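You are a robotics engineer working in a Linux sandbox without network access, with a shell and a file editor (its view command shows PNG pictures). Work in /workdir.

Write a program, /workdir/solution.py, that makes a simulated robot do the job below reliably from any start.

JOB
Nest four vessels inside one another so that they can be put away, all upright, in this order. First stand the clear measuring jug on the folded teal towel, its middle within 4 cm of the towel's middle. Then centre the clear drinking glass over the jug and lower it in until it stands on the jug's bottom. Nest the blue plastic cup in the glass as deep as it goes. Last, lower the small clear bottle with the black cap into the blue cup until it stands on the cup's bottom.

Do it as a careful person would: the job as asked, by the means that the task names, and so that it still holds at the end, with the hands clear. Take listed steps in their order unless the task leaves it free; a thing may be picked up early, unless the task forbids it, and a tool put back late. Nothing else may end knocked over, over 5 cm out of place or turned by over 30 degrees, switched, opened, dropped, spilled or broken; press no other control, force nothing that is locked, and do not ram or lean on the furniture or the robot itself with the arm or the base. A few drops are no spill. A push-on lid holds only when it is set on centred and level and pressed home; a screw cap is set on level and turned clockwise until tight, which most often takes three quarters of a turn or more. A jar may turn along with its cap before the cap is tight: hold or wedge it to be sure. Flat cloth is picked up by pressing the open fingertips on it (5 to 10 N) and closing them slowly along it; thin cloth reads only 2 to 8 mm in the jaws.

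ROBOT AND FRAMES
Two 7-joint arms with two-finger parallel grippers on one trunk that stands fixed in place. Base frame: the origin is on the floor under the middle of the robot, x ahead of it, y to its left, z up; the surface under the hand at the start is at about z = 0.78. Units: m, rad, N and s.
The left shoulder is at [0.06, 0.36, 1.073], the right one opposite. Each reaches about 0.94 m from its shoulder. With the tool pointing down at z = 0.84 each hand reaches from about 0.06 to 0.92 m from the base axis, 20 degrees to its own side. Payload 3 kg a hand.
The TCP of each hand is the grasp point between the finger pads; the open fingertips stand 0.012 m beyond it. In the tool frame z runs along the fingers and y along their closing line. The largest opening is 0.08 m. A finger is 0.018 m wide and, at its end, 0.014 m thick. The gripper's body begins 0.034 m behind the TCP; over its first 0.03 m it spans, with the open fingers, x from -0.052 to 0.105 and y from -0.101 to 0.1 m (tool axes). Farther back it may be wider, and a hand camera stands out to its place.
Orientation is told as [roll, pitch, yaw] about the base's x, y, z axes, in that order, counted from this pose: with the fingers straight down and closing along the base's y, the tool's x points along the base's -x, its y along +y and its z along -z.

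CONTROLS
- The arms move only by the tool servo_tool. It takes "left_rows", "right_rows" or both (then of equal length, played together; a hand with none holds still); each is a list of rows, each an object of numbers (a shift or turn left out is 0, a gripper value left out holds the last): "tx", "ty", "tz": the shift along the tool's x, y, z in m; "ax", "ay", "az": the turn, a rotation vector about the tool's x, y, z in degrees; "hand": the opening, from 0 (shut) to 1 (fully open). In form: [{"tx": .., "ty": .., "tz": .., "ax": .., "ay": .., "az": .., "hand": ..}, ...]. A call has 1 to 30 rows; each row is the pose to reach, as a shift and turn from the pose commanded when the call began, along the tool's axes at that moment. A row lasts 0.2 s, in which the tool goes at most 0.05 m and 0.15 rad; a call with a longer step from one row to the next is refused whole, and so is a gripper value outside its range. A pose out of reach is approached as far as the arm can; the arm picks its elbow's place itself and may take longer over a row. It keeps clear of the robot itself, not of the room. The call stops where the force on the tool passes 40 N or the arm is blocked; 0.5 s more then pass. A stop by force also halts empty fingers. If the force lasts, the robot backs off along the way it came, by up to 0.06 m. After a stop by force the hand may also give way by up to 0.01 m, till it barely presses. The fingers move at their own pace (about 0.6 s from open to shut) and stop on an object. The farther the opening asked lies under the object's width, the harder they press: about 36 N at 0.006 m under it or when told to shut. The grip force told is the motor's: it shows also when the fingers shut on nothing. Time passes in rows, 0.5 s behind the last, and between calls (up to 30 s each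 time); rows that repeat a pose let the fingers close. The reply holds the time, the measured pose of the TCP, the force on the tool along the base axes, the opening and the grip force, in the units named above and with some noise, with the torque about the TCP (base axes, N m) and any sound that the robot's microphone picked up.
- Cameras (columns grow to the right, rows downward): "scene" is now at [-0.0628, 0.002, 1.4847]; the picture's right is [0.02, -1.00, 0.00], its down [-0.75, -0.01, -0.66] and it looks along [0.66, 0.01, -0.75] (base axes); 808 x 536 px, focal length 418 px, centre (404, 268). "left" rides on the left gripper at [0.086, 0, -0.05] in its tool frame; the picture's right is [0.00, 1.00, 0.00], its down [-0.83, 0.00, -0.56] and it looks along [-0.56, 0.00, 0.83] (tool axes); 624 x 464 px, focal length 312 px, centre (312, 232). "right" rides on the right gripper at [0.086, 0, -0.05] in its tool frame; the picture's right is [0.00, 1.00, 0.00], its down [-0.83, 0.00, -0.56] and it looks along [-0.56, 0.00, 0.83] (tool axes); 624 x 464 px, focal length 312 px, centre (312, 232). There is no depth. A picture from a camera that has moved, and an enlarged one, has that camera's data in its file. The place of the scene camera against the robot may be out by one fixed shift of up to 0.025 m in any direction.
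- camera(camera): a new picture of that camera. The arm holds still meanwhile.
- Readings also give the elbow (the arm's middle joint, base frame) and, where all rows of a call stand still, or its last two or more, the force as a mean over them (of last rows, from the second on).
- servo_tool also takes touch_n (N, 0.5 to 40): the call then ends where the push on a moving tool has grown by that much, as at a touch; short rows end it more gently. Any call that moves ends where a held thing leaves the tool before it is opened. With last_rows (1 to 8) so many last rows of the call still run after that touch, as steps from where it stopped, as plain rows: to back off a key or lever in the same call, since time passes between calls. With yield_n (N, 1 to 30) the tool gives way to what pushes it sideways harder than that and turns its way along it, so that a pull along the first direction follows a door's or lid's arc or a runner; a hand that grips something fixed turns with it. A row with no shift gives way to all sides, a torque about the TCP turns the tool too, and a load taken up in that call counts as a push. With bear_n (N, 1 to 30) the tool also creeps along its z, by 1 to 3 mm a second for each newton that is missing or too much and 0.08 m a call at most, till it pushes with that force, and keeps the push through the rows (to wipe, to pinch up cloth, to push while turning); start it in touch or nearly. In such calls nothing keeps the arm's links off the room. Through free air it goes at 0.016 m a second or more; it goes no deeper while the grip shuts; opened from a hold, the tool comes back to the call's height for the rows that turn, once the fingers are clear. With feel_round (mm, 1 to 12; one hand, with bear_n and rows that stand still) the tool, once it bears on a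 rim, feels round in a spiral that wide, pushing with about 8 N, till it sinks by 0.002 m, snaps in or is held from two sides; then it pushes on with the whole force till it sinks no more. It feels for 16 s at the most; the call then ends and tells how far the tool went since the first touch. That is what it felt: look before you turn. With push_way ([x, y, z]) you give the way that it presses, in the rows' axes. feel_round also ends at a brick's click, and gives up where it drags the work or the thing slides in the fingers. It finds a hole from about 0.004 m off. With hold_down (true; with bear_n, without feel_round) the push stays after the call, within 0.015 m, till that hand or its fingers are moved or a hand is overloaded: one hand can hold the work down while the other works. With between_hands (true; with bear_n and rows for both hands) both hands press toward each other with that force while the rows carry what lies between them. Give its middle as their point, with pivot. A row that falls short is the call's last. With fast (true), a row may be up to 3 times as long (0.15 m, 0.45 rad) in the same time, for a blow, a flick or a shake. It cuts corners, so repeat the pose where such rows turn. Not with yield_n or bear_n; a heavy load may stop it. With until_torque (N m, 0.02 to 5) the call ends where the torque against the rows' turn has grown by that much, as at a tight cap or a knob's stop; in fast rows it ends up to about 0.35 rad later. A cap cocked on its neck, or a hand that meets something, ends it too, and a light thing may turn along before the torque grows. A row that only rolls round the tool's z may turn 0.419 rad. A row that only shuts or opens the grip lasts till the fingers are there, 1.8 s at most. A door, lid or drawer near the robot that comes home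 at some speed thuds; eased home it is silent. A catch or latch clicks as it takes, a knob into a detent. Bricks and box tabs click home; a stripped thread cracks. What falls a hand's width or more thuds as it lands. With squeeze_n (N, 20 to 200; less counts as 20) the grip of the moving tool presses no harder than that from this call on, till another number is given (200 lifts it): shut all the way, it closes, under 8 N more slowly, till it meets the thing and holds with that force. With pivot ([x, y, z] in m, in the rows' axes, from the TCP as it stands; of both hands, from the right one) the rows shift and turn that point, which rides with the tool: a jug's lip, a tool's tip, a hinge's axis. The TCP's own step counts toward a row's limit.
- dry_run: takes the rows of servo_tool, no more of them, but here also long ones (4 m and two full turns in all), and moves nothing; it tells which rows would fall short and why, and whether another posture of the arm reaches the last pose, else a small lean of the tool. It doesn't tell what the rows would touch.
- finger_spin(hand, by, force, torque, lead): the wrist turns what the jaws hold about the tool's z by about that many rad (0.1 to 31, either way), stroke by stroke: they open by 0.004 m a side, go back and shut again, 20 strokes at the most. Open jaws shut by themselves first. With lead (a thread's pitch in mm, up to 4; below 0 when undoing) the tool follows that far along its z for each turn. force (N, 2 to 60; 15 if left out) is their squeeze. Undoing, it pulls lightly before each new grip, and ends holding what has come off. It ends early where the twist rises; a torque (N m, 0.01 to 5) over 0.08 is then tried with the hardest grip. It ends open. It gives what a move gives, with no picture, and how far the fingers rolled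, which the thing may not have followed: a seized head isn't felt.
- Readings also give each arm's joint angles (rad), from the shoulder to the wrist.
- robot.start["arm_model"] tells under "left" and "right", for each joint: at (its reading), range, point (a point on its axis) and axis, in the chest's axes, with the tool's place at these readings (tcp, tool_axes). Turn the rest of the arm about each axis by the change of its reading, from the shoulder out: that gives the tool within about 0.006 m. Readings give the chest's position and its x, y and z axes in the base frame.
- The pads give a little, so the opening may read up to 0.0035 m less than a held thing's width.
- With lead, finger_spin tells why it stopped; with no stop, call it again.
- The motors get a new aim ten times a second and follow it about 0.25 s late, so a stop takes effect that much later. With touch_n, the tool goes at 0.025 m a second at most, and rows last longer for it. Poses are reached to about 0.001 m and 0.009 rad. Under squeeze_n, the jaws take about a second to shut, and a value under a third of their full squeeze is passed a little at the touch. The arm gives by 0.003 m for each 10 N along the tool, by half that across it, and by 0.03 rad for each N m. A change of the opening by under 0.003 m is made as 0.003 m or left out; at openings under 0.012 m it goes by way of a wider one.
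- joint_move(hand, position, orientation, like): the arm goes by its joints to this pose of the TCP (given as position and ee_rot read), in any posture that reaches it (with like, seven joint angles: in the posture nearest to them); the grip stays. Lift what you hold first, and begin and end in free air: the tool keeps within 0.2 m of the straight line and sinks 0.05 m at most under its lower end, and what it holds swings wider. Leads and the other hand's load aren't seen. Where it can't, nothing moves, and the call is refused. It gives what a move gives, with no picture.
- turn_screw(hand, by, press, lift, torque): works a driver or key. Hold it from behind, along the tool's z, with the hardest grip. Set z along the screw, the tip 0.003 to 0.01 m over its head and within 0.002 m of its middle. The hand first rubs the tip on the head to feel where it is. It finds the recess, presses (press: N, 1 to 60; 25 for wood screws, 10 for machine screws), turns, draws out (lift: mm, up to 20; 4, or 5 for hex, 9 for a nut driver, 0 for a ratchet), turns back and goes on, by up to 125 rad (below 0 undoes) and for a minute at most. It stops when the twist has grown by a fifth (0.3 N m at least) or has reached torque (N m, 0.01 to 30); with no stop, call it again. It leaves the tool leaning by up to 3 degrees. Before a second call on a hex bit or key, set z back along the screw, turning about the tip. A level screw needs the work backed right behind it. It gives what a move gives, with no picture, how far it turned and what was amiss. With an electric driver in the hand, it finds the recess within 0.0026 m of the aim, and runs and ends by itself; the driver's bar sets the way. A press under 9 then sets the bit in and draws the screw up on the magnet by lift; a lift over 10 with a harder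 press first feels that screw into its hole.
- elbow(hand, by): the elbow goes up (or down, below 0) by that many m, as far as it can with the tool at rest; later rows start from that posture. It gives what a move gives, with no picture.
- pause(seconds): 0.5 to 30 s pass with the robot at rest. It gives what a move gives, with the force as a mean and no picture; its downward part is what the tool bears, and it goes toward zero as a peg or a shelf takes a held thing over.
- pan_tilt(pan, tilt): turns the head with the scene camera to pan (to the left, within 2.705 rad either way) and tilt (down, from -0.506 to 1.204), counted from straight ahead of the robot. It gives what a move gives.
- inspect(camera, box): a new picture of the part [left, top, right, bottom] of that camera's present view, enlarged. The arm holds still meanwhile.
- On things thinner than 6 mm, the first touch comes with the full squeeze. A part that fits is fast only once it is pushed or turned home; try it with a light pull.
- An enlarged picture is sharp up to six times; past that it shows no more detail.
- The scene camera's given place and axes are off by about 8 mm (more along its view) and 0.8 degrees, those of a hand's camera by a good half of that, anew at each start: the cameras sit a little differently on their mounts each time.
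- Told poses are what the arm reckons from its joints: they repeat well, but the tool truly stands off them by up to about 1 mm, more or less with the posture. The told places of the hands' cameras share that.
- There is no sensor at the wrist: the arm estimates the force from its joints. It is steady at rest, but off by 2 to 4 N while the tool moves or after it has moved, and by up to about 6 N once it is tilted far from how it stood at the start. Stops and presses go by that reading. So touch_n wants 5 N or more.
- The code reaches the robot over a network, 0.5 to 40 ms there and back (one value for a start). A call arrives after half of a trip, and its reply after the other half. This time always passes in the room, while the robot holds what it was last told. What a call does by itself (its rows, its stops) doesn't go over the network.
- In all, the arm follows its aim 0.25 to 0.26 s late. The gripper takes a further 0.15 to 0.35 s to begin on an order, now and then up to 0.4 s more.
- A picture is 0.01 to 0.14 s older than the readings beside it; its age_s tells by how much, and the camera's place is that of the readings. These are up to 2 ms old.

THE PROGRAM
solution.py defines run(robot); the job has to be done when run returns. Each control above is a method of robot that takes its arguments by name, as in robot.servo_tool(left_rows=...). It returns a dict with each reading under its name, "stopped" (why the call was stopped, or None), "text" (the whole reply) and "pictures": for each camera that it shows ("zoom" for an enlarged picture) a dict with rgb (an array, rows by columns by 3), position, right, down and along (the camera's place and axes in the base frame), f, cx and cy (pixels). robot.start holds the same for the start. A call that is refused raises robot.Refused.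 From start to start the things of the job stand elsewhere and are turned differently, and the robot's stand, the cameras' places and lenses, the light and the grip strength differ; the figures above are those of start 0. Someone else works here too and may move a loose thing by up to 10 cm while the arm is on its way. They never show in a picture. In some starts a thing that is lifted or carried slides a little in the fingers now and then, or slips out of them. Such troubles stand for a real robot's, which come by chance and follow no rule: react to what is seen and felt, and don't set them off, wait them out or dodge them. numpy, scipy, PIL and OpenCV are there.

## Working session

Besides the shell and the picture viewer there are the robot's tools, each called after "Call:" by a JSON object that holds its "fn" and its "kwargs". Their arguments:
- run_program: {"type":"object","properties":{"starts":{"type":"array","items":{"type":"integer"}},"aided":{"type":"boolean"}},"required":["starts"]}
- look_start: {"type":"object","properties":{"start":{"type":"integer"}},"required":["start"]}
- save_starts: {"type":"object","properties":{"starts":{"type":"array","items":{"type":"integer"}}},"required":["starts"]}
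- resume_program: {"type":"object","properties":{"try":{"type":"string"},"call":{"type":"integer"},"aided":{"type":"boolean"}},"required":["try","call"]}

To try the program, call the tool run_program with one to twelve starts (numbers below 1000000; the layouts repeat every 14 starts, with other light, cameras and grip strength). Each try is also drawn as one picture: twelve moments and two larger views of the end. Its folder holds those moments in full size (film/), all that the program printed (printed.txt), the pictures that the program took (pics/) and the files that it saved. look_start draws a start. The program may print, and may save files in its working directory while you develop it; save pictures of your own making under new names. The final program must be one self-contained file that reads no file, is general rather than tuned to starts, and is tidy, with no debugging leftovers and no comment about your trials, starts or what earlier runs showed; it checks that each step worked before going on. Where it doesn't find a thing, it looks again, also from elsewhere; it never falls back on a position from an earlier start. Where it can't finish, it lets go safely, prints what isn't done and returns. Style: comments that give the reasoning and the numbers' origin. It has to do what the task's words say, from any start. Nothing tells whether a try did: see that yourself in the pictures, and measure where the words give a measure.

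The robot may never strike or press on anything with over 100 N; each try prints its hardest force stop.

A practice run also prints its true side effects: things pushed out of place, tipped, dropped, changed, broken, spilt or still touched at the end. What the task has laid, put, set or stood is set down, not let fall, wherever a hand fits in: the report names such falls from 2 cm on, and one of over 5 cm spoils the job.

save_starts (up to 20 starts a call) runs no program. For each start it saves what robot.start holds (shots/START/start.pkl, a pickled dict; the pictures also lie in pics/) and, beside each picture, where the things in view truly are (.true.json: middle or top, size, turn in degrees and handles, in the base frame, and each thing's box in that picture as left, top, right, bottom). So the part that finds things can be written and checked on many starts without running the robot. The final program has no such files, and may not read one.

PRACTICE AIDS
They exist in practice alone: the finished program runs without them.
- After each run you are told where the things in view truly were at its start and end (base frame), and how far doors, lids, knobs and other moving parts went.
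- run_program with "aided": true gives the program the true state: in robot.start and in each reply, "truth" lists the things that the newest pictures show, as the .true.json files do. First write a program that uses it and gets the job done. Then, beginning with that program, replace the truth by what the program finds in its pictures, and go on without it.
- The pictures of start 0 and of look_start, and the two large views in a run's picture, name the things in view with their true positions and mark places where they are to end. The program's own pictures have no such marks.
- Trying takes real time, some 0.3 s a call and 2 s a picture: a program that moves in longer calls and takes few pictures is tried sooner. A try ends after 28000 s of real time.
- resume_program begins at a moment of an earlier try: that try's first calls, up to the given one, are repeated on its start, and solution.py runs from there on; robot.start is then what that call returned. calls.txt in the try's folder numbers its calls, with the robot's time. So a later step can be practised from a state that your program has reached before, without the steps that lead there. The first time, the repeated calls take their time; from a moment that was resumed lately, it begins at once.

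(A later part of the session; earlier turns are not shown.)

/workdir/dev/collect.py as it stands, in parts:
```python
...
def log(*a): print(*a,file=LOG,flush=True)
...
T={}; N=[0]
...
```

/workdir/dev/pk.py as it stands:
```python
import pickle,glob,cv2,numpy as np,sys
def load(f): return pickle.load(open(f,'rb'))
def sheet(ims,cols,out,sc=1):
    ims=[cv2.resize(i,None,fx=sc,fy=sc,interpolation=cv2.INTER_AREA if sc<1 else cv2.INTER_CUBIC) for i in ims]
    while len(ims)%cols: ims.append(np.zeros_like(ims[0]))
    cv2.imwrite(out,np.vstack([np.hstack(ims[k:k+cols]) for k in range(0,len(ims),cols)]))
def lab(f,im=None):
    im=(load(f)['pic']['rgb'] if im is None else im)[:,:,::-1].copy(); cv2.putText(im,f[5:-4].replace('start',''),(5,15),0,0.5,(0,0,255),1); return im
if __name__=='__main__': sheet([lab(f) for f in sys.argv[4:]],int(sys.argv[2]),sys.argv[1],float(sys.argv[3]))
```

View /workdir/dev/a.png

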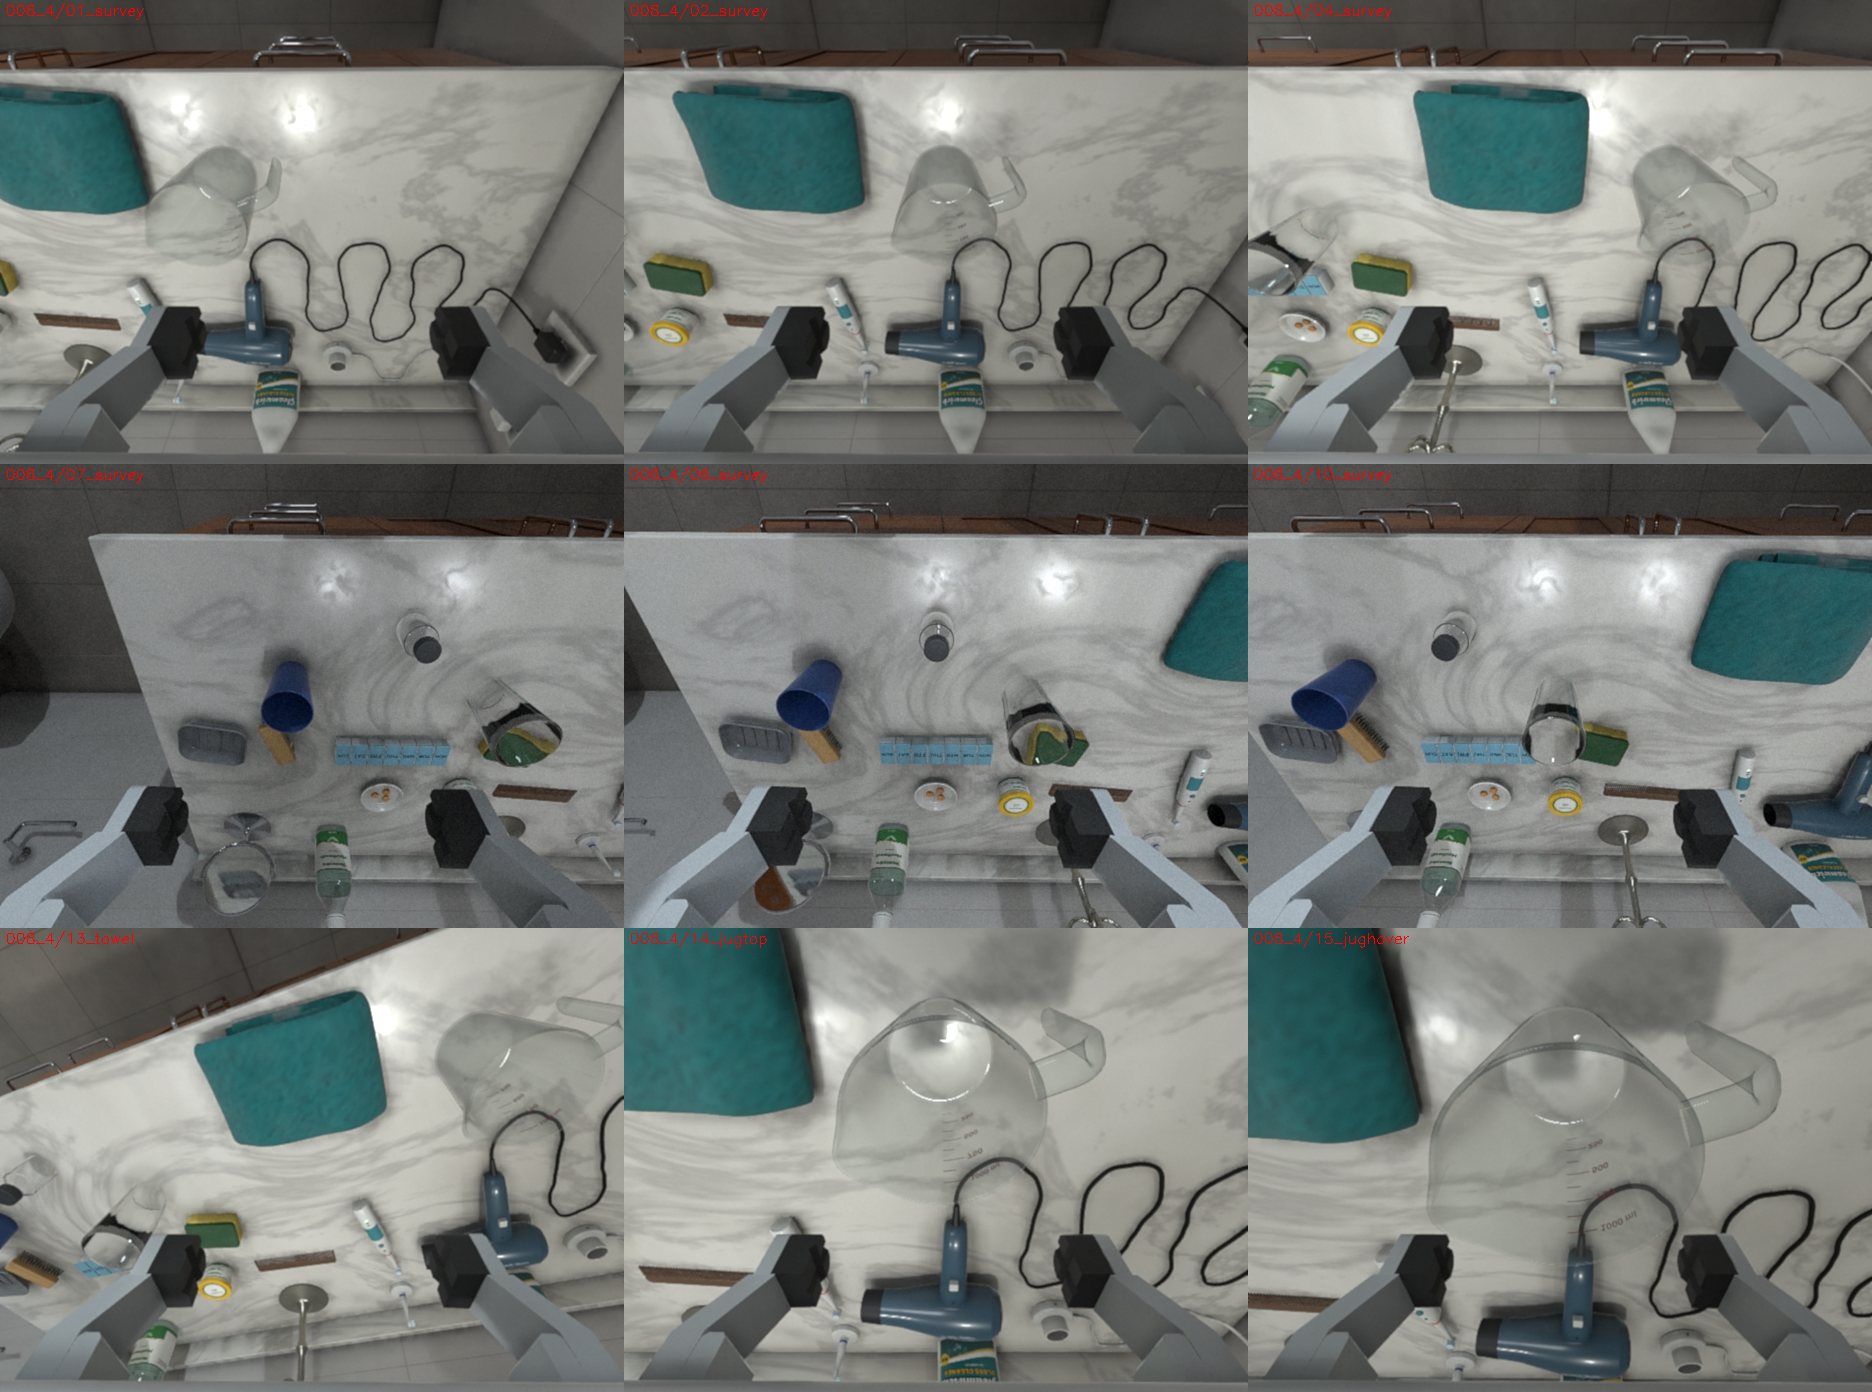

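```bash
cd /workdir; cat > dev/handeye.py <<'EOF'
import sys; sys.path.insert(0,'dev')
from pk import *
from scipy.spatial.transform import Rotation as Rot
from scipy.optimize import least_squares
R0=np.diag([-1.,1,-1])
def tool(d): h=d['side']; return np.array(d['rd'][h+'_position']),Rot.from_euler('xyz',d['rd'][h+'_ee_rot']).as_matrix()@R0
def cam(d):
    p=d['pic']; A=np.stack([p['right'],p['down'],p['along']],1); u,_,v=np.linalg.svd(A); return np.array(p['position']),u@v
def corrected(d,x):
    c,A=cam(d); return c+A@x[:3],A@Rot.from_rotvec(x[3:6]).as_matrix()
def calibrate(ds):
    sift=cv2.SIFT_create(contrastThreshold=0.01); K=[]
    for d in ds:
        g=cv2.cvtColor(d['pic']['rgb'],cv2.COLOR_RGB2GRAY); m=np.full(g.shape,255,np.uint8); m[295:,:215]=0; m[295:,410:]=0; m[440:]=0
        k,de=sift.detectAndCompute(g,m); K.append((np.array([q.pt for q in k])-0.25,de))
    M=[]; f=ds[0]['pic']['f']
    for i in range(len(ds)):
        for j in range(i):
            ms=[a for a,b in cv2.BFMatcher().knnMatch(K[i][1],K[j][1],k=2) if a.distance<0.75*b.distance]
            n=lambda P:np.c_[(P+0.5-[312,232]),np.full(len(P),f)]
            if len(ms)>5: M.append((i,j,n(K[i][0][[a.queryIdx for a in ms]]),n(K[j][0][[a.trainIdx for a in ms]])))
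    def res(x,full=False):
        C=[corrected(d,x) for d in ds]; out=[];Zs=[]
        for i,j,a,b in M:
            ra=a@C[i][1].T; rb=b@C[j][1].T; t=C[j][0]-C[i][0]
            na=np.cross(t,rb); nb=np.cross(t,ra)
            e=np.einsum('ij,ij->i',ra,na)/np.sqrt(np.sum((na@C[i][1][:,:2])**2,1)+np.sum((nb@C[j][1][:,:2])**2,1))
            out.append(e)
            s=np.einsum('ij,ij->i',np.cross(t,rb),np.cross(ra,rb))/np.sum(np.cross(ra,rb)**2,1); Zs.append(C[i][0]+ra*s[:,None])
        return (np.concatenate(out),np.concatenate(Zs)) if full else np.concatenate(out)
    x=np.zeros(6)
    for sc in (3,1,0.4):
        r=least_squares(res,x,loss='cauchy',f_scale=sc,x_scale=[.003]*3+[.005]*3); x=r.x
    e,P=res(x,True); ok=abs(e)<0.7; z=P[ok,2]; z=z[abs(z-0.78)<0.006]
    cov=np.linalg.inv(r.jac.T@r.jac)*0.3**2
    return x,len(e),ok.sum(),np.std(e[ok]),np.median(z),len(z),np.sqrt(np.diag(cov))
if __name__=='__main__':
    out={}
    for run in sorted(glob.glob('runs/00[78]*')):
        fs=sorted(glob.glob(run+'/*.pkl'))
        for side,sel in (('left',fs[:6]+fs[12:15]),('right',fs[6:12])):
            ds=[load(f) for f in sel if 'fing' not in f]
            x,n,k,s,z,nz,sd=calibrate(ds); out[run,side]=x
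            print(run[5:],side,np.round(x[:3]*1e3,1),np.round(np.degrees(x[3:]),2),n,k,round(s,2),'z',round(z,4),nz,np.round(sd[:3]*1e3,1),np.round(np.degrees(sd[3:]),2))
    pickle.dump(out,open('dev/handeye.pkl','wb'))
    d=load(fs[0]); p,R=tool(d); c,A=cam(d); print(R.T@(c-p),R.T@A)
EOF
python3 dev/handeye.py
```

```text
007_start0 left [  0.7   6.  -11.1] [-0.45  0.14 -0.09] 2596 1436 0.33 z 0.7799 836 [0.2 0.3 0.3] [0.02 0.02 0.01]
007_start0 right [-1.4  4.5 12.3] [-0.23 -0.36 -0.21] 1173 806 0.25 z 0.7783 642 [0.3 0.4 0.4] [0.03 0.03 0.01]
007_start1 left [-2.5 -2.3  1.9] [ 0.5  -0.31  0.42] 2374 1600 0.26 z 0.7789 1193 [0.1 0.3 0.3] [0.01 0.01 0.01]
007_start1 right [-2.  -0.9  0.9] [ 0.24  0.11 -0.38] 627 287 0.32 z 0.781 109 [0.5 1.7 1.2] [0.07 0.05 0.02]
007_start2 left [2.4 1.6 4.8] [-0.02  0.01 -0.2 ] 2370 1428 0.28 z 0.7791 877 [0.2 0.3 0.3] [0.01 0.02 0.01]
007_start2 right [ 1.  -2.9  9.9] [-0.1   0.34 -0.59] 935 537 0.33 z 0.777 272 [0.4 0.9 0.8] [0.04 0.03 0.02]
007_start3 left [  1.   -2.7 -10.8] [0.11 0.17 0.14] 2405 1349 0.31 z 0.7795 787 [0.2 0.3 0.3] [0.02 0.02 0.01]
007_start3 right [ 2.1 -0.1 -0.5] [0.21 0.56 0.34] 1104 753 0.29 z 0.7784 514 [0.4 0.6 0.5] [0.03 0.04 0.01]
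007_start4 left [-1.3  2.6 -5.9] [-0.43 -0.47  0.01] 2600 1599 0.3 z 0.7773 761 [0.2 0.3 0.4] [0.02 0.02 0.01]
007_start4 right [ 1.   2.7 -2.3] [ 0.02 -0.06 -0.58] 757 341 0.34 z 0.7813 140 [0.6 1.  0.8] [0.06 0.06 0.02]
007_start5 left [ 1.3 -0.1  4. ] [0.17 0.01 0.3 ] 2054 999 0.33 z 0.7794 501 [0.2 0.3 0.4] [0.02 0.02 0.01]
007_start5 right [3.1 1.4 5. ] [-0.52  0.31  0.14] 1062 635 0.31 z 0.7785 400 [0.4 0.6 0.6] [0.04 0.04 0.02]
007_start8 left [2.6 0.2 6.3] [-0.13  0.06  0.37] 2239 1462 0.28 z 0.7795 1049 [0.2 0.2 0.3] [0.02 0.02 0.01]
007_start8 right [ 1.3  0.6 -2.2] [-0.2  -0.33 -0.24] 821 369 0.32 z 0.7792 142 [0.5 1.4 1. ] [0.05 0.05 0.02]
008_start0 left [  0.2   4.2 -10. ] [-0.52  0.17 -0.09] 2582 1412 0.33 z 0.7786 788 [0.2 0.5 0.4] [0.02 0.02 0.01]
008_start0 right [-1.6  4.4 11. ] [-0.25 -0.36 -0.17] 1129 768 0.25 z 0.7783 582 [0.3 0.4 0.4] [0.03 0.03 0.01]
008_start10 left [-0.4  0.6 -1.2] [0.37 0.17 0.34] 2398 1588 0.28 z 0.779 1177 [0.1 0.3 0.3] [0.01 0.02 0.01]
008_start10 right [ 0.1  0.3 -8.1] [ 0.13 -0.05 -0.19] 1233 820 0.28 z 0.7799 530 [0.3 0.6 0.5] [0.03 0.03 0.01]
008_start13 left [ 0.7 -7.1  1.6] [ 0.04 -0.46  0.21] 2038 952 0.32 z 0.7771 411 [0.2 0.4 0.5] [0.02 0.02 0.01]
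008_start13 right [ 4.  -2.8 -7. ] [ 0.03 -0.23 -0.02] 803 440 0.32 z 0.7785 198 [0.3 0.9 0.6] [0.04 0.03 0.02]
008_start4 left [ -0.7   7.5 -10.2] [-0.3  -0.47  0.1 ] 2700 1713 0.28 z 0.7816 911 [0.1 0.3 0.4] [0.01 0.01 0.01]
008_start4 right [ 1.6 -0.2  2.2] [ 0.12 -0.15 -0.6 ] 804 391 0.34 z 0.7775 126 [0.5 1.4 1. ] [0.05 0.05 0.02]
008_start7 left [-1.   1.   0.1] [-0.21  0.04  0.16] 2199 1197 0.33 z 0.7814 663 [0.2 0.4 0.4] [0.02 0.02 0.01]
008_start7 right [-0.4 -4.   7.5] [ 0.22  0.33 -0.18] 745 348 0.32 z 0.7805 154 [0.5 1.  0.9] [0.04 0.04 0.02]Traceback (most recent call last):
  File "/workdir/dev/handeye.py", line 46, in <module>
    d=load(fs[0]); p,R=tool(d); c,A=cam(d); print(R.T@(c-p),R.T@A)
                       ~~~~^^^
  File "/workdir/dev/handeye.py", line 6, in tool
    def tool(d): h=d['side']; return np.array(d['rd'][h+'_position']),Rot.from_euler('xyz',d['rd'][h+'_ee_rot']).as_matrix()@R0
                                              ~~~~~~~^^^^^^^^^^^^^^^
KeyError: 'left_position'
```

```bash
cd /workdir; python3 - <<'EOF'
import sys; sys.path.insert(0,'dev')
from pk import *
d=load('runs/008_start0/01_survey.pkl'); print(d['rd']); print({k:v for k,v in d['pic'].items() if k!='rgb'})
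from scipy.spatial.transform import Rotation as Rot
R0=np.diag([-1.,1,-1]); A_=[];C_=[]
for i in range(14):
    s=load(f'shots/{i}/start.pkl')
    for h in('left','right'):
        R=Rot.from_euler('xyz',s[h+'_ee_rot']).as_matrix()@R0; p=s['pictures'][h]
        A_.append(R.T@np.stack([p['right'],p['down'],p['along']],1)); C_.append(R.T@(p['position']-np.array(s[h+'_position'])))
print(np.mean(A_,0).round(5),np.std(A_,0).max(),np.mean(C_,0).round(5),np.std(C_,0))
ims=[]
for r,f in (('008_start0','01_survey'),('008_start0','03_fing'),('008_start4','07_survey'),('008_start4','09_fing')):
    im=load(f'runs/{r}/{f}.pkl')['pic']['rgb'][290:,:320,::-1].astype(float); im=(255*(im/255)**0.7).astype(np.uint8); ims.append(im)
sheet(ims,2,'dev/a.png',3)
EOF
```

```text
{'stopped': None, 'text': 'taken', 'taken': ''}
{'position': array([0.5329, 0.5004, 1.2209]), 'right': array([ 1.0e-04,  1.0e+00, -3.3e-03]), 'down': array([0.8281, 0.0018, 0.5606]), 'along': array([ 0.5606, -0.0028, -0.8281]), 'f': 312.4, 'cx': 312.0, 'cy': 232.0, 'age_s': 0.048}
[[ 2.1000e-04 -8.2692e-01 -5.6233e-01]
 [ 1.0000e+00 -9.0000e-05  5.3000e-04]
 [-5.0000e-04 -5.6233e-01  8.2692e-01]] 0.001181798249931228 [ 0.08631  0.00015 -0.05   ] [0.00058275 0.0005895  0.00036294]
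```

View /workdir/dev/a.png

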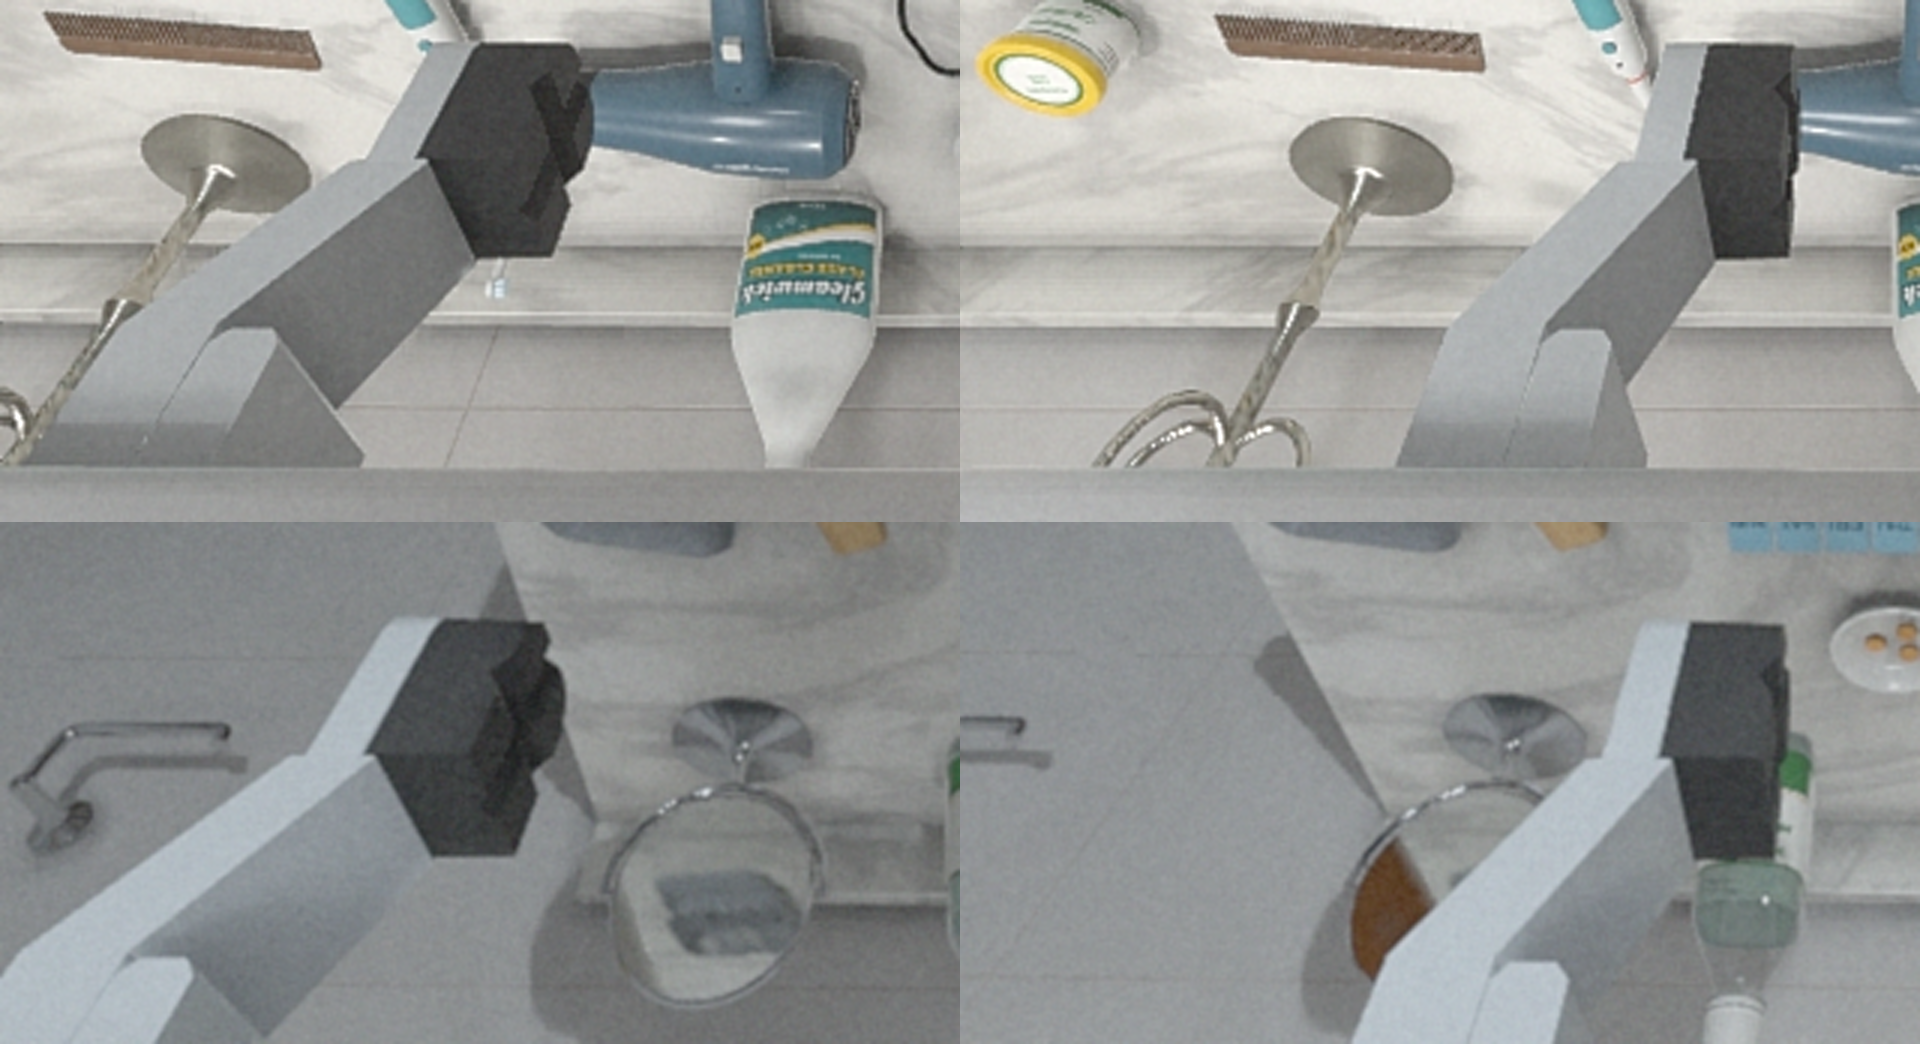

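```bash
cd /workdir; cat > dev/chk.py <<'EOF'
import sys,re; sys.path.insert(0,'dev')
from handeye import *
A0=np.array([[0,-0.8269,-0.5623],[1,0,0],[0,-0.5623,0.8269]])
for run in ('runs/008_start0','runs/008_start4'):
    lines=[l for l in open(run+'/log.txt')]
    last={}; fs=sorted(glob.glob(run+'/*.pkl'))
    for l in lines:
        m=re.match(r'(left|right) to \[(.*?)\] err \[(.*?)\]',l)
        if m: last=(m[1],np.array(m[2].split(),float)+np.array(m[3].split(),float)*1e-3)
        elif l.startswith('     '):
            nm=l.split()[0]; f=[f for f in fs if f.endswith('_'+nm+'.pkl')][0]
            c,A=cam(load(f)); R=A@A0.T; print(run[-6:],last[0],nm,np.round(R.T@(c-last[1])*1e3,1))
EOF
python3 dev/chk.py | uniq | head -60
```

```text
start0 left towel [ 87.3  -0.1 -50. ]
start0 left jugtop [ 86.8   0.1 -50.2]
start0 left jughover [ 87.1   0.  -49.9]
start0 left jugheld [ 87.2   0.3 -49.8]
start0 left juglift [ 87.3   0.2 -49.6]
start0 left jugarrive [ 87.1  -0.2 -49.9]
start0 left nestL [ 87.1  -0.5 -49.9]
start0 right nest0 [ 86.2  -0.6 -49.9]
start0 right high0 [ 86.   -0.5 -50.4]
start0 right hover0 [ 86.1  -0.5 -50.4]
start0 right held0 [ 86.4  -0.4 -50.2]
start0 right arrive0 [ 86.2  -0.5 -50. ]
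start0 right deep0 [ 86.7  -0.2 -50.4]
start0 right down0 [ 86.5  -0.8 -50.2]
start0 right nest1 [ 86.6  -0.1 -50.5]
start0 right high1 [ 85.9  -0.2 -50.1]
start0 right hover1 [ 85.8  -0.4 -50. ]
start0 right held1 [ 86.2  -0.5 -51. ]
start0 right arrive1 [ 86.7  -0.5 -50.1]
start0 right deep1 [ 86.4  -0.4 -50.1]
start0 right down1 [ 86.5  -0.3 -49.9]
start0 right nest2 [ 86.2  -0.3 -50.8]
start0 right high2 [ 86.2  -1.  -50.6]
start0 right hover2 [ 86.3  -0.7 -50.3]
start0 right held2 [ 86.   -0.5 -50.5]
start0 right arrive2 [ 86.5  -0.2 -50. ]
start0 right deep2 [ 86.6  -0.4 -50.1]
start0 right down2 [ 86.4  -0.4 -50.4]
start0 right nest3 [ 86.5  -0.4 -50.4]
start4 left towel [ 86.5   0.6 -50.1]
start4 left jugtop [ 85.7   0.7 -49.8]
start4 left jughover [ 85.7   0.7 -50.2]
start4 left jugheld [ 85.7   1.2 -50.1]
start4 left juglift [ 85.8   0.7 -50.1]
start4 left jugarrive [ 86.2   0.9 -49.9]
start4 left nestL [ 86.2   0.7 -49.8]
start4 right nest0 [ 86.4   0.4 -50.3]
start4 right high0 [ 86.3   0.7 -50.5]
start4 right hover0 [ 86.5   0.5 -50.6]
start4 right held0 [ 86.    0.8 -50.8]
start4 right arrive0 [ 86.4   0.4 -50.5]
start4 right deep0 [ 86.3   0.3 -50.3]
start4 right down0 [ 86.7   0.4 -50.1]
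start4 right nest1 [ 86.6   0.5 -50.5]
start4 right high1 [ 86.9   0.2 -50.6]
start4 right hover1 [ 86.4   0.  -50.5]
start4 right held1 [ 86.4   0.1 -50.4]
start4 right arrive1 [ 86.5   0.7 -50.6]
start4 right deep1 [ 86.4   0.7 -50.5]
start4 right down1 [ 86.7   0.3 -50.3]
start4 right nest2 [ 86.4   0.7 -50.7]
start4 right high2 [ 86.8   0.2 -50.7]
start4 right hover2 [ 86.5   0.3 -50.5]
start4 right held2 [ 86.7   0.2 -50.5]
start4 right arrive2 [ 86.4   0.5 -50.1]
start4 right deep2 [ 86.4   0.5 -50.2]
start4 right down2 [ 86.4   0.1 -50.5]
start4 right nest3 [ 86.5   0.3 -51.5]
```

```bash
cd /workdir && ls && ls dev runs && cat dev/collect.py
```

```text
dev
pics
runs
shots
solution.py
start0
dev:
a.png
b.png
chk.py
collect.py
handeye.pkl
handeye.py
lib0.py
m0.png
m12.png
m4.png
m8.png
mech.py
mont.py
pk.py

runs:
002_start0
003_start0
004_start0
005_start0
005_start10
006_start12
006_start6
007_start0
007_start1
007_start2
007_start3
007_start4
007_start5
007_start8
008_start0
008_start10
008_start13
008_start4
008_start7
import numpy as np, pickle
from scipy.spatial.transform import Rotation as Rot
R0 = np.diag([-1.0, 1.0, -1.0]); Z=np.array([0,0,1.0])
LOG=open('log.txt','w')
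def log(*a): print(*a,file=LOG,flush=True)
def rot_of(rpy): return Rot.from_euler('xyz', rpy).as_matrix() @ R0
def down(yaw=0, pitch=0, roll=0): return rot_of([roll,pitch,yaw])
def U(a): return np.array([np.cos(a),np.sin(a),0.0])
SH={'left':np.array([0.06,0.36,1.073]),'right':np.array([0.06,-0.36,1.073])}
def stretch(h,p,R):
    z=R[:,2]; v=p-0.207*z-SH[h]; a=v@z; return np.hypot(a,np.linalg.norm(v-a*z)-0.088)
def facing(h,p,lean): return down(np.arctan2(*(p-SH[h])[1::-1]),-lean)
LIM=0.712
def need(h,p):
    for l in np.radians(np.arange(0,45)):
        if stretch(h,p,facing(h,p,l))<LIM: return l
    return l
def easy(h,p,l=0):
    p=np.array(p,float); return p,facing(h,p,max(l,need(h,p)))
T={}; N=[0]
def upd(r):
    t=r.get('truth') or []
    for x in (t['things'] if isinstance(t,dict) else t): T[x['name']]=x
class Arm:
    def __init__(s,robot,h): s.r=robot; s.h=h; s.last=robot.start
    def pose(s): return np.array(s.last[s.h+'_position']),rot_of(s.last[s.h+'_ee_rot'])
    def move(s,p,R=None,w=None,step=0.04,**kw):
        p0,Q0=s.pose(); R=Q0 if R is None else R; p=np.array(p,float)
        rv=Rot.from_matrix(Q0.T@R).as_rotvec()
        n=min(30,max(1,int(np.ceil(max(np.linalg.norm(p-p0)/step,np.linalg.norm(rv)/0.14)))))
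        rows=[]
        for k in range(1,n+1):
            row=dict(zip(('tx','ty','tz','ax','ay','az'),map(float,[*(Q0.T@(p-p0)*k/n),*np.degrees(rv*k/n)])))
            if w is not None: row['hand']=w/0.08
            rows.append(row)
        s.last=r=s.r.servo_tool(**{s.h+'_rows':rows},**kw); h=s.h
        e=s.pose()[0]-p
        log(h,'to',np.round(p,4),'err',np.round(e*1e3,1),'F',r[h+'_contact_force'],'w',r[h+'_width'],'t',r['t'],(r['stopped'] or '')[:90])
        if not r['stopped'] and np.linalg.norm(e)>0.006: log('SHORT',stretch(h,p,R),r['text'][:400])
        return r['stopped']
    def grip(s,w,**kw):
        s.last=r=s.r.servo_tool(**{s.h+'_rows':[{'hand':w/0.08}]},**kw)
        log('grip',w,r[s.h+'_width'],r[s.h+'_finger_force'],r[s.h+'_contact_force'],'t',r['t'],r['stopped']); return r[s.h+'_width']
    def shot(s,name,names=(),box=None):
        r=s.r.inspect(camera=s.h,box=box) if box else s.r.camera(camera=s.h); upd(r); N[0]+=1
        pickle.dump(dict(pic=r['pictures']['zoom' if box else s.h],truth=dict(T),side=s.h,rd={k:v for k,v in r.items() if k not in('pictures','truth')}),open(f'{N[0]:02d}_{name}.pkl','wb'))
        for n in names: t=T[n]; log('    ',name,n,t['centre'],'yaw',t['yaw'],'tilt',t['tilt'])
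def jug_axis():
    t=T['measuring jug']; c=np.array(t['centre'])-0.0145*U(np.radians(t['yaw'])); c[2]-=0.0725; return c
def foot(n): return jug_axis() if 'jug' in n else np.array(T[n]['centre'])-Z*T[n]['size'][2]/2
def run(robot):
    upd(robot.start); T0={k:v['centre'] for k,v in T.items()}
    L,Rr=Arm(robot,'left'),Arm(robot,'right')
    for a,sg in ((L,1),(Rr,-1)):
        a.move([0.62,sg*0.5,1.17],down(0),w=0.08); a.shot('survey')
        a.move([0.62,sg*0.35,1.17],down(0)); a.shot('survey')
        a.grip(0.02); a.shot('fing'); a.grip(0.08)
        a.move([0.62,sg*0.2,1.17],down(0)); a.shot('survey')
        a.move([0.68,sg*0.2,1.12],down(sg*0.9)); a.shot('calib')
        a.move([0.68,sg*0.5,1.12],down(-sg*0.8,-0.3)); a.shot('calib')
        a.move([0.55,sg*0.4,1.2],down(0))
    JUG,TOW='measuring jug','folded hand towel'
    W=np.array(T[TOW]['centre'])
    L.move(*easy('left',[W[0]-0.05,W[1]+0.05,1.15])); L.shot('towel',[TOW])
    for att in range(6):
        J=jug_axis(); L.move(*easy('left',J+Z*0.245),w=0.08); L.shot('jugtop',[JUG])
        J=jug_axis(); hy=np.radians(T[JUG]['yaw'])
        if T[JUG]['tilt']>20: log('TIPPED'); return
        W=np.array(T[TOW]['centre']); W[2]=0.835
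        d=SH['right']-W; d[2]=0; W+=np.clip(np.linalg.norm(d)-0.77,0,0.027)*d/np.linalg.norm(d)
        lean=max(need('left',J+Z*0.12),need('left',W+Z*0.14)); log('jug lean',np.degrees(lean))
        R=facing('left',J,lean); off=Z*(0.145-0.043)-0.012*R[:,2]; g=J+off
        L.move(*easy('left',g+Z*0.08,lean),w=0.08); L.shot('jughover',[JUG])
        if np.linalg.norm(jug_axis()-J)>0.004: log('MOVED'); continue
        L.move(g+Z*0.055,R,w=0.02)
        st=L.move(g,R,step=0.02,touch_n=8)
        if att==0: L.grip(0.05); L.grip(0.056); L.grip(0.062)
        if L.grip(0.08)<0.075:
            L.shot('jugheld',[JUG])
            st=L.move(g+Z*0.08,R,step=0.02); L.shot('juglift',[JUG])
            R2=facing('left',W,lean); g2=W+R2@R.T@off
            if not st: st=L.move(*((g2+Z*0.025,R2)),step=0.03)
            if not st:
                L.shot('jugarrive',[JUG,TOW])
                L.move(g2-Z*0.01,R2,step=0.004,touch_n=7); L.grip(0.03)
                L.move(*easy('left',L.pose()[0]+Z*0.07,lean),step=0.02); break
        log('SLIP'); L.grip(0.03); L.move(L.pose()[0]+Z*0.1,R); L.shot('slip',[JUG])
    L.move(*easy('left',[*W[:2],1.08]),w=0.08); L.shot('nestL',[JUG])
    L.move([0.55,0.4,1.2],down(0))
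    a=Rr
    a.move(*easy('right',[*W[:2],1.12])); a.move(*easy('right',[*W[:2],1.04])); a.shot('nest0',[JUG])
    for i,(name,H,wg,depth,rec,floor) in enumerate((('tooth glass',0.13,0.056,0.016,JUG,0.004),('plastic cup',0.10,0.042,0.009,'tooth glass',0.011),('travel bottle',0.081,0.0,0.008,'plastic cup',0.004))):
      for att in range(5):
        if T[name]['tilt']>20: log('TIPPED'); return
        Nn=foot(rec); rim=0.98
        top=np.array([*T[name]['centre'][:2],0.78+H]); ntop=Nn+Z*(floor+H)
        lean=max(need('right',top),need('right',ntop+Z*0.01))
        log(name,'lean',np.degrees(lean))
        R=facing('right',top,lean); tip=lambda R:-0.012*R[:,2]
        g=top-Z*depth+tip(R)
        a.move(*easy('right',[*g[:2],1.04]),w=0.08); a.shot('high%d'%i,[name])
        a.move(*easy('right',g+Z*0.055,lean)); a.shot('hover%d'%i,[name])
        if np.linalg.norm(np.array(T[name]['centre'][:2])-top[:2])>0.003: log('MOVED'); continue
        a.move(g+Z*0.025,R,w=0.015 if wg else 0.05)
        a.move(g,R,step=0.01,touch_n=10)
        a.grip(wg); a.shot('held%d'%i,[name])
        def pose_for(bottom):
            Q=facing('right',bottom,lean)
            for ex in np.radians(np.arange(0,25,0.5)):
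                R1=facing('right',bottom,lean+ex); p=bottom+R1@Q.T@(Z*(H-depth)+tip(Q))
                if stretch('right',p,R1)<LIM: break
            return p,R1
        B=top-Z*H; st=None
        for bot in (B+Z*0.03,B+Z*(rim+0.015-0.78),np.array([*Nn[:2],rim+0.015])):
            st=a.move(*pose_for(bot),step=0.03)
            if st: break
        a.shot('arrive%d'%i,[name,rec])
        if not st:
            Nn=foot(rec)
            for z in (rim+0.005,rim-0.05,ntop[2]-H+0.035):
                st=a.move(*pose_for(np.array([*Nn[:2],z])),step=0.01,touch_n=8)
                if st: break
            if not st:
                a.shot('deep%d'%i,[name,rec])
                st=a.move(*pose_for(np.array([*Nn[:2],ntop[2]-H-0.005])),step=0.003,touch_n=7)
            a.shot('down%d'%i,[name,rec]); log('FALL',name,round(T[name]['centre'][2]-T[name]['size'][2]/2-(ntop[2]-H),3),'tip',np.round(a.pose()[0]-tip(a.pose()[1]),4))
            if not wg: a.grip(0.036)
            a.grip(0.02)
            a.move(a.pose()[0]+Z*0.03,step=0.01)
            a.move(*easy('right',[*Nn[:2],1.04]),step=0.02); a.grip(0.08); a.shot('nest%d'%(i+1),[name,rec,JUG])
            a.move(*easy('right',[*Nn[:2],1.11])); a.shot('nesthigh%d'%(i+1)); break
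        log('SLIP'); robot.pause(seconds=1); a.shot('slip',[name])
    log('END')
```

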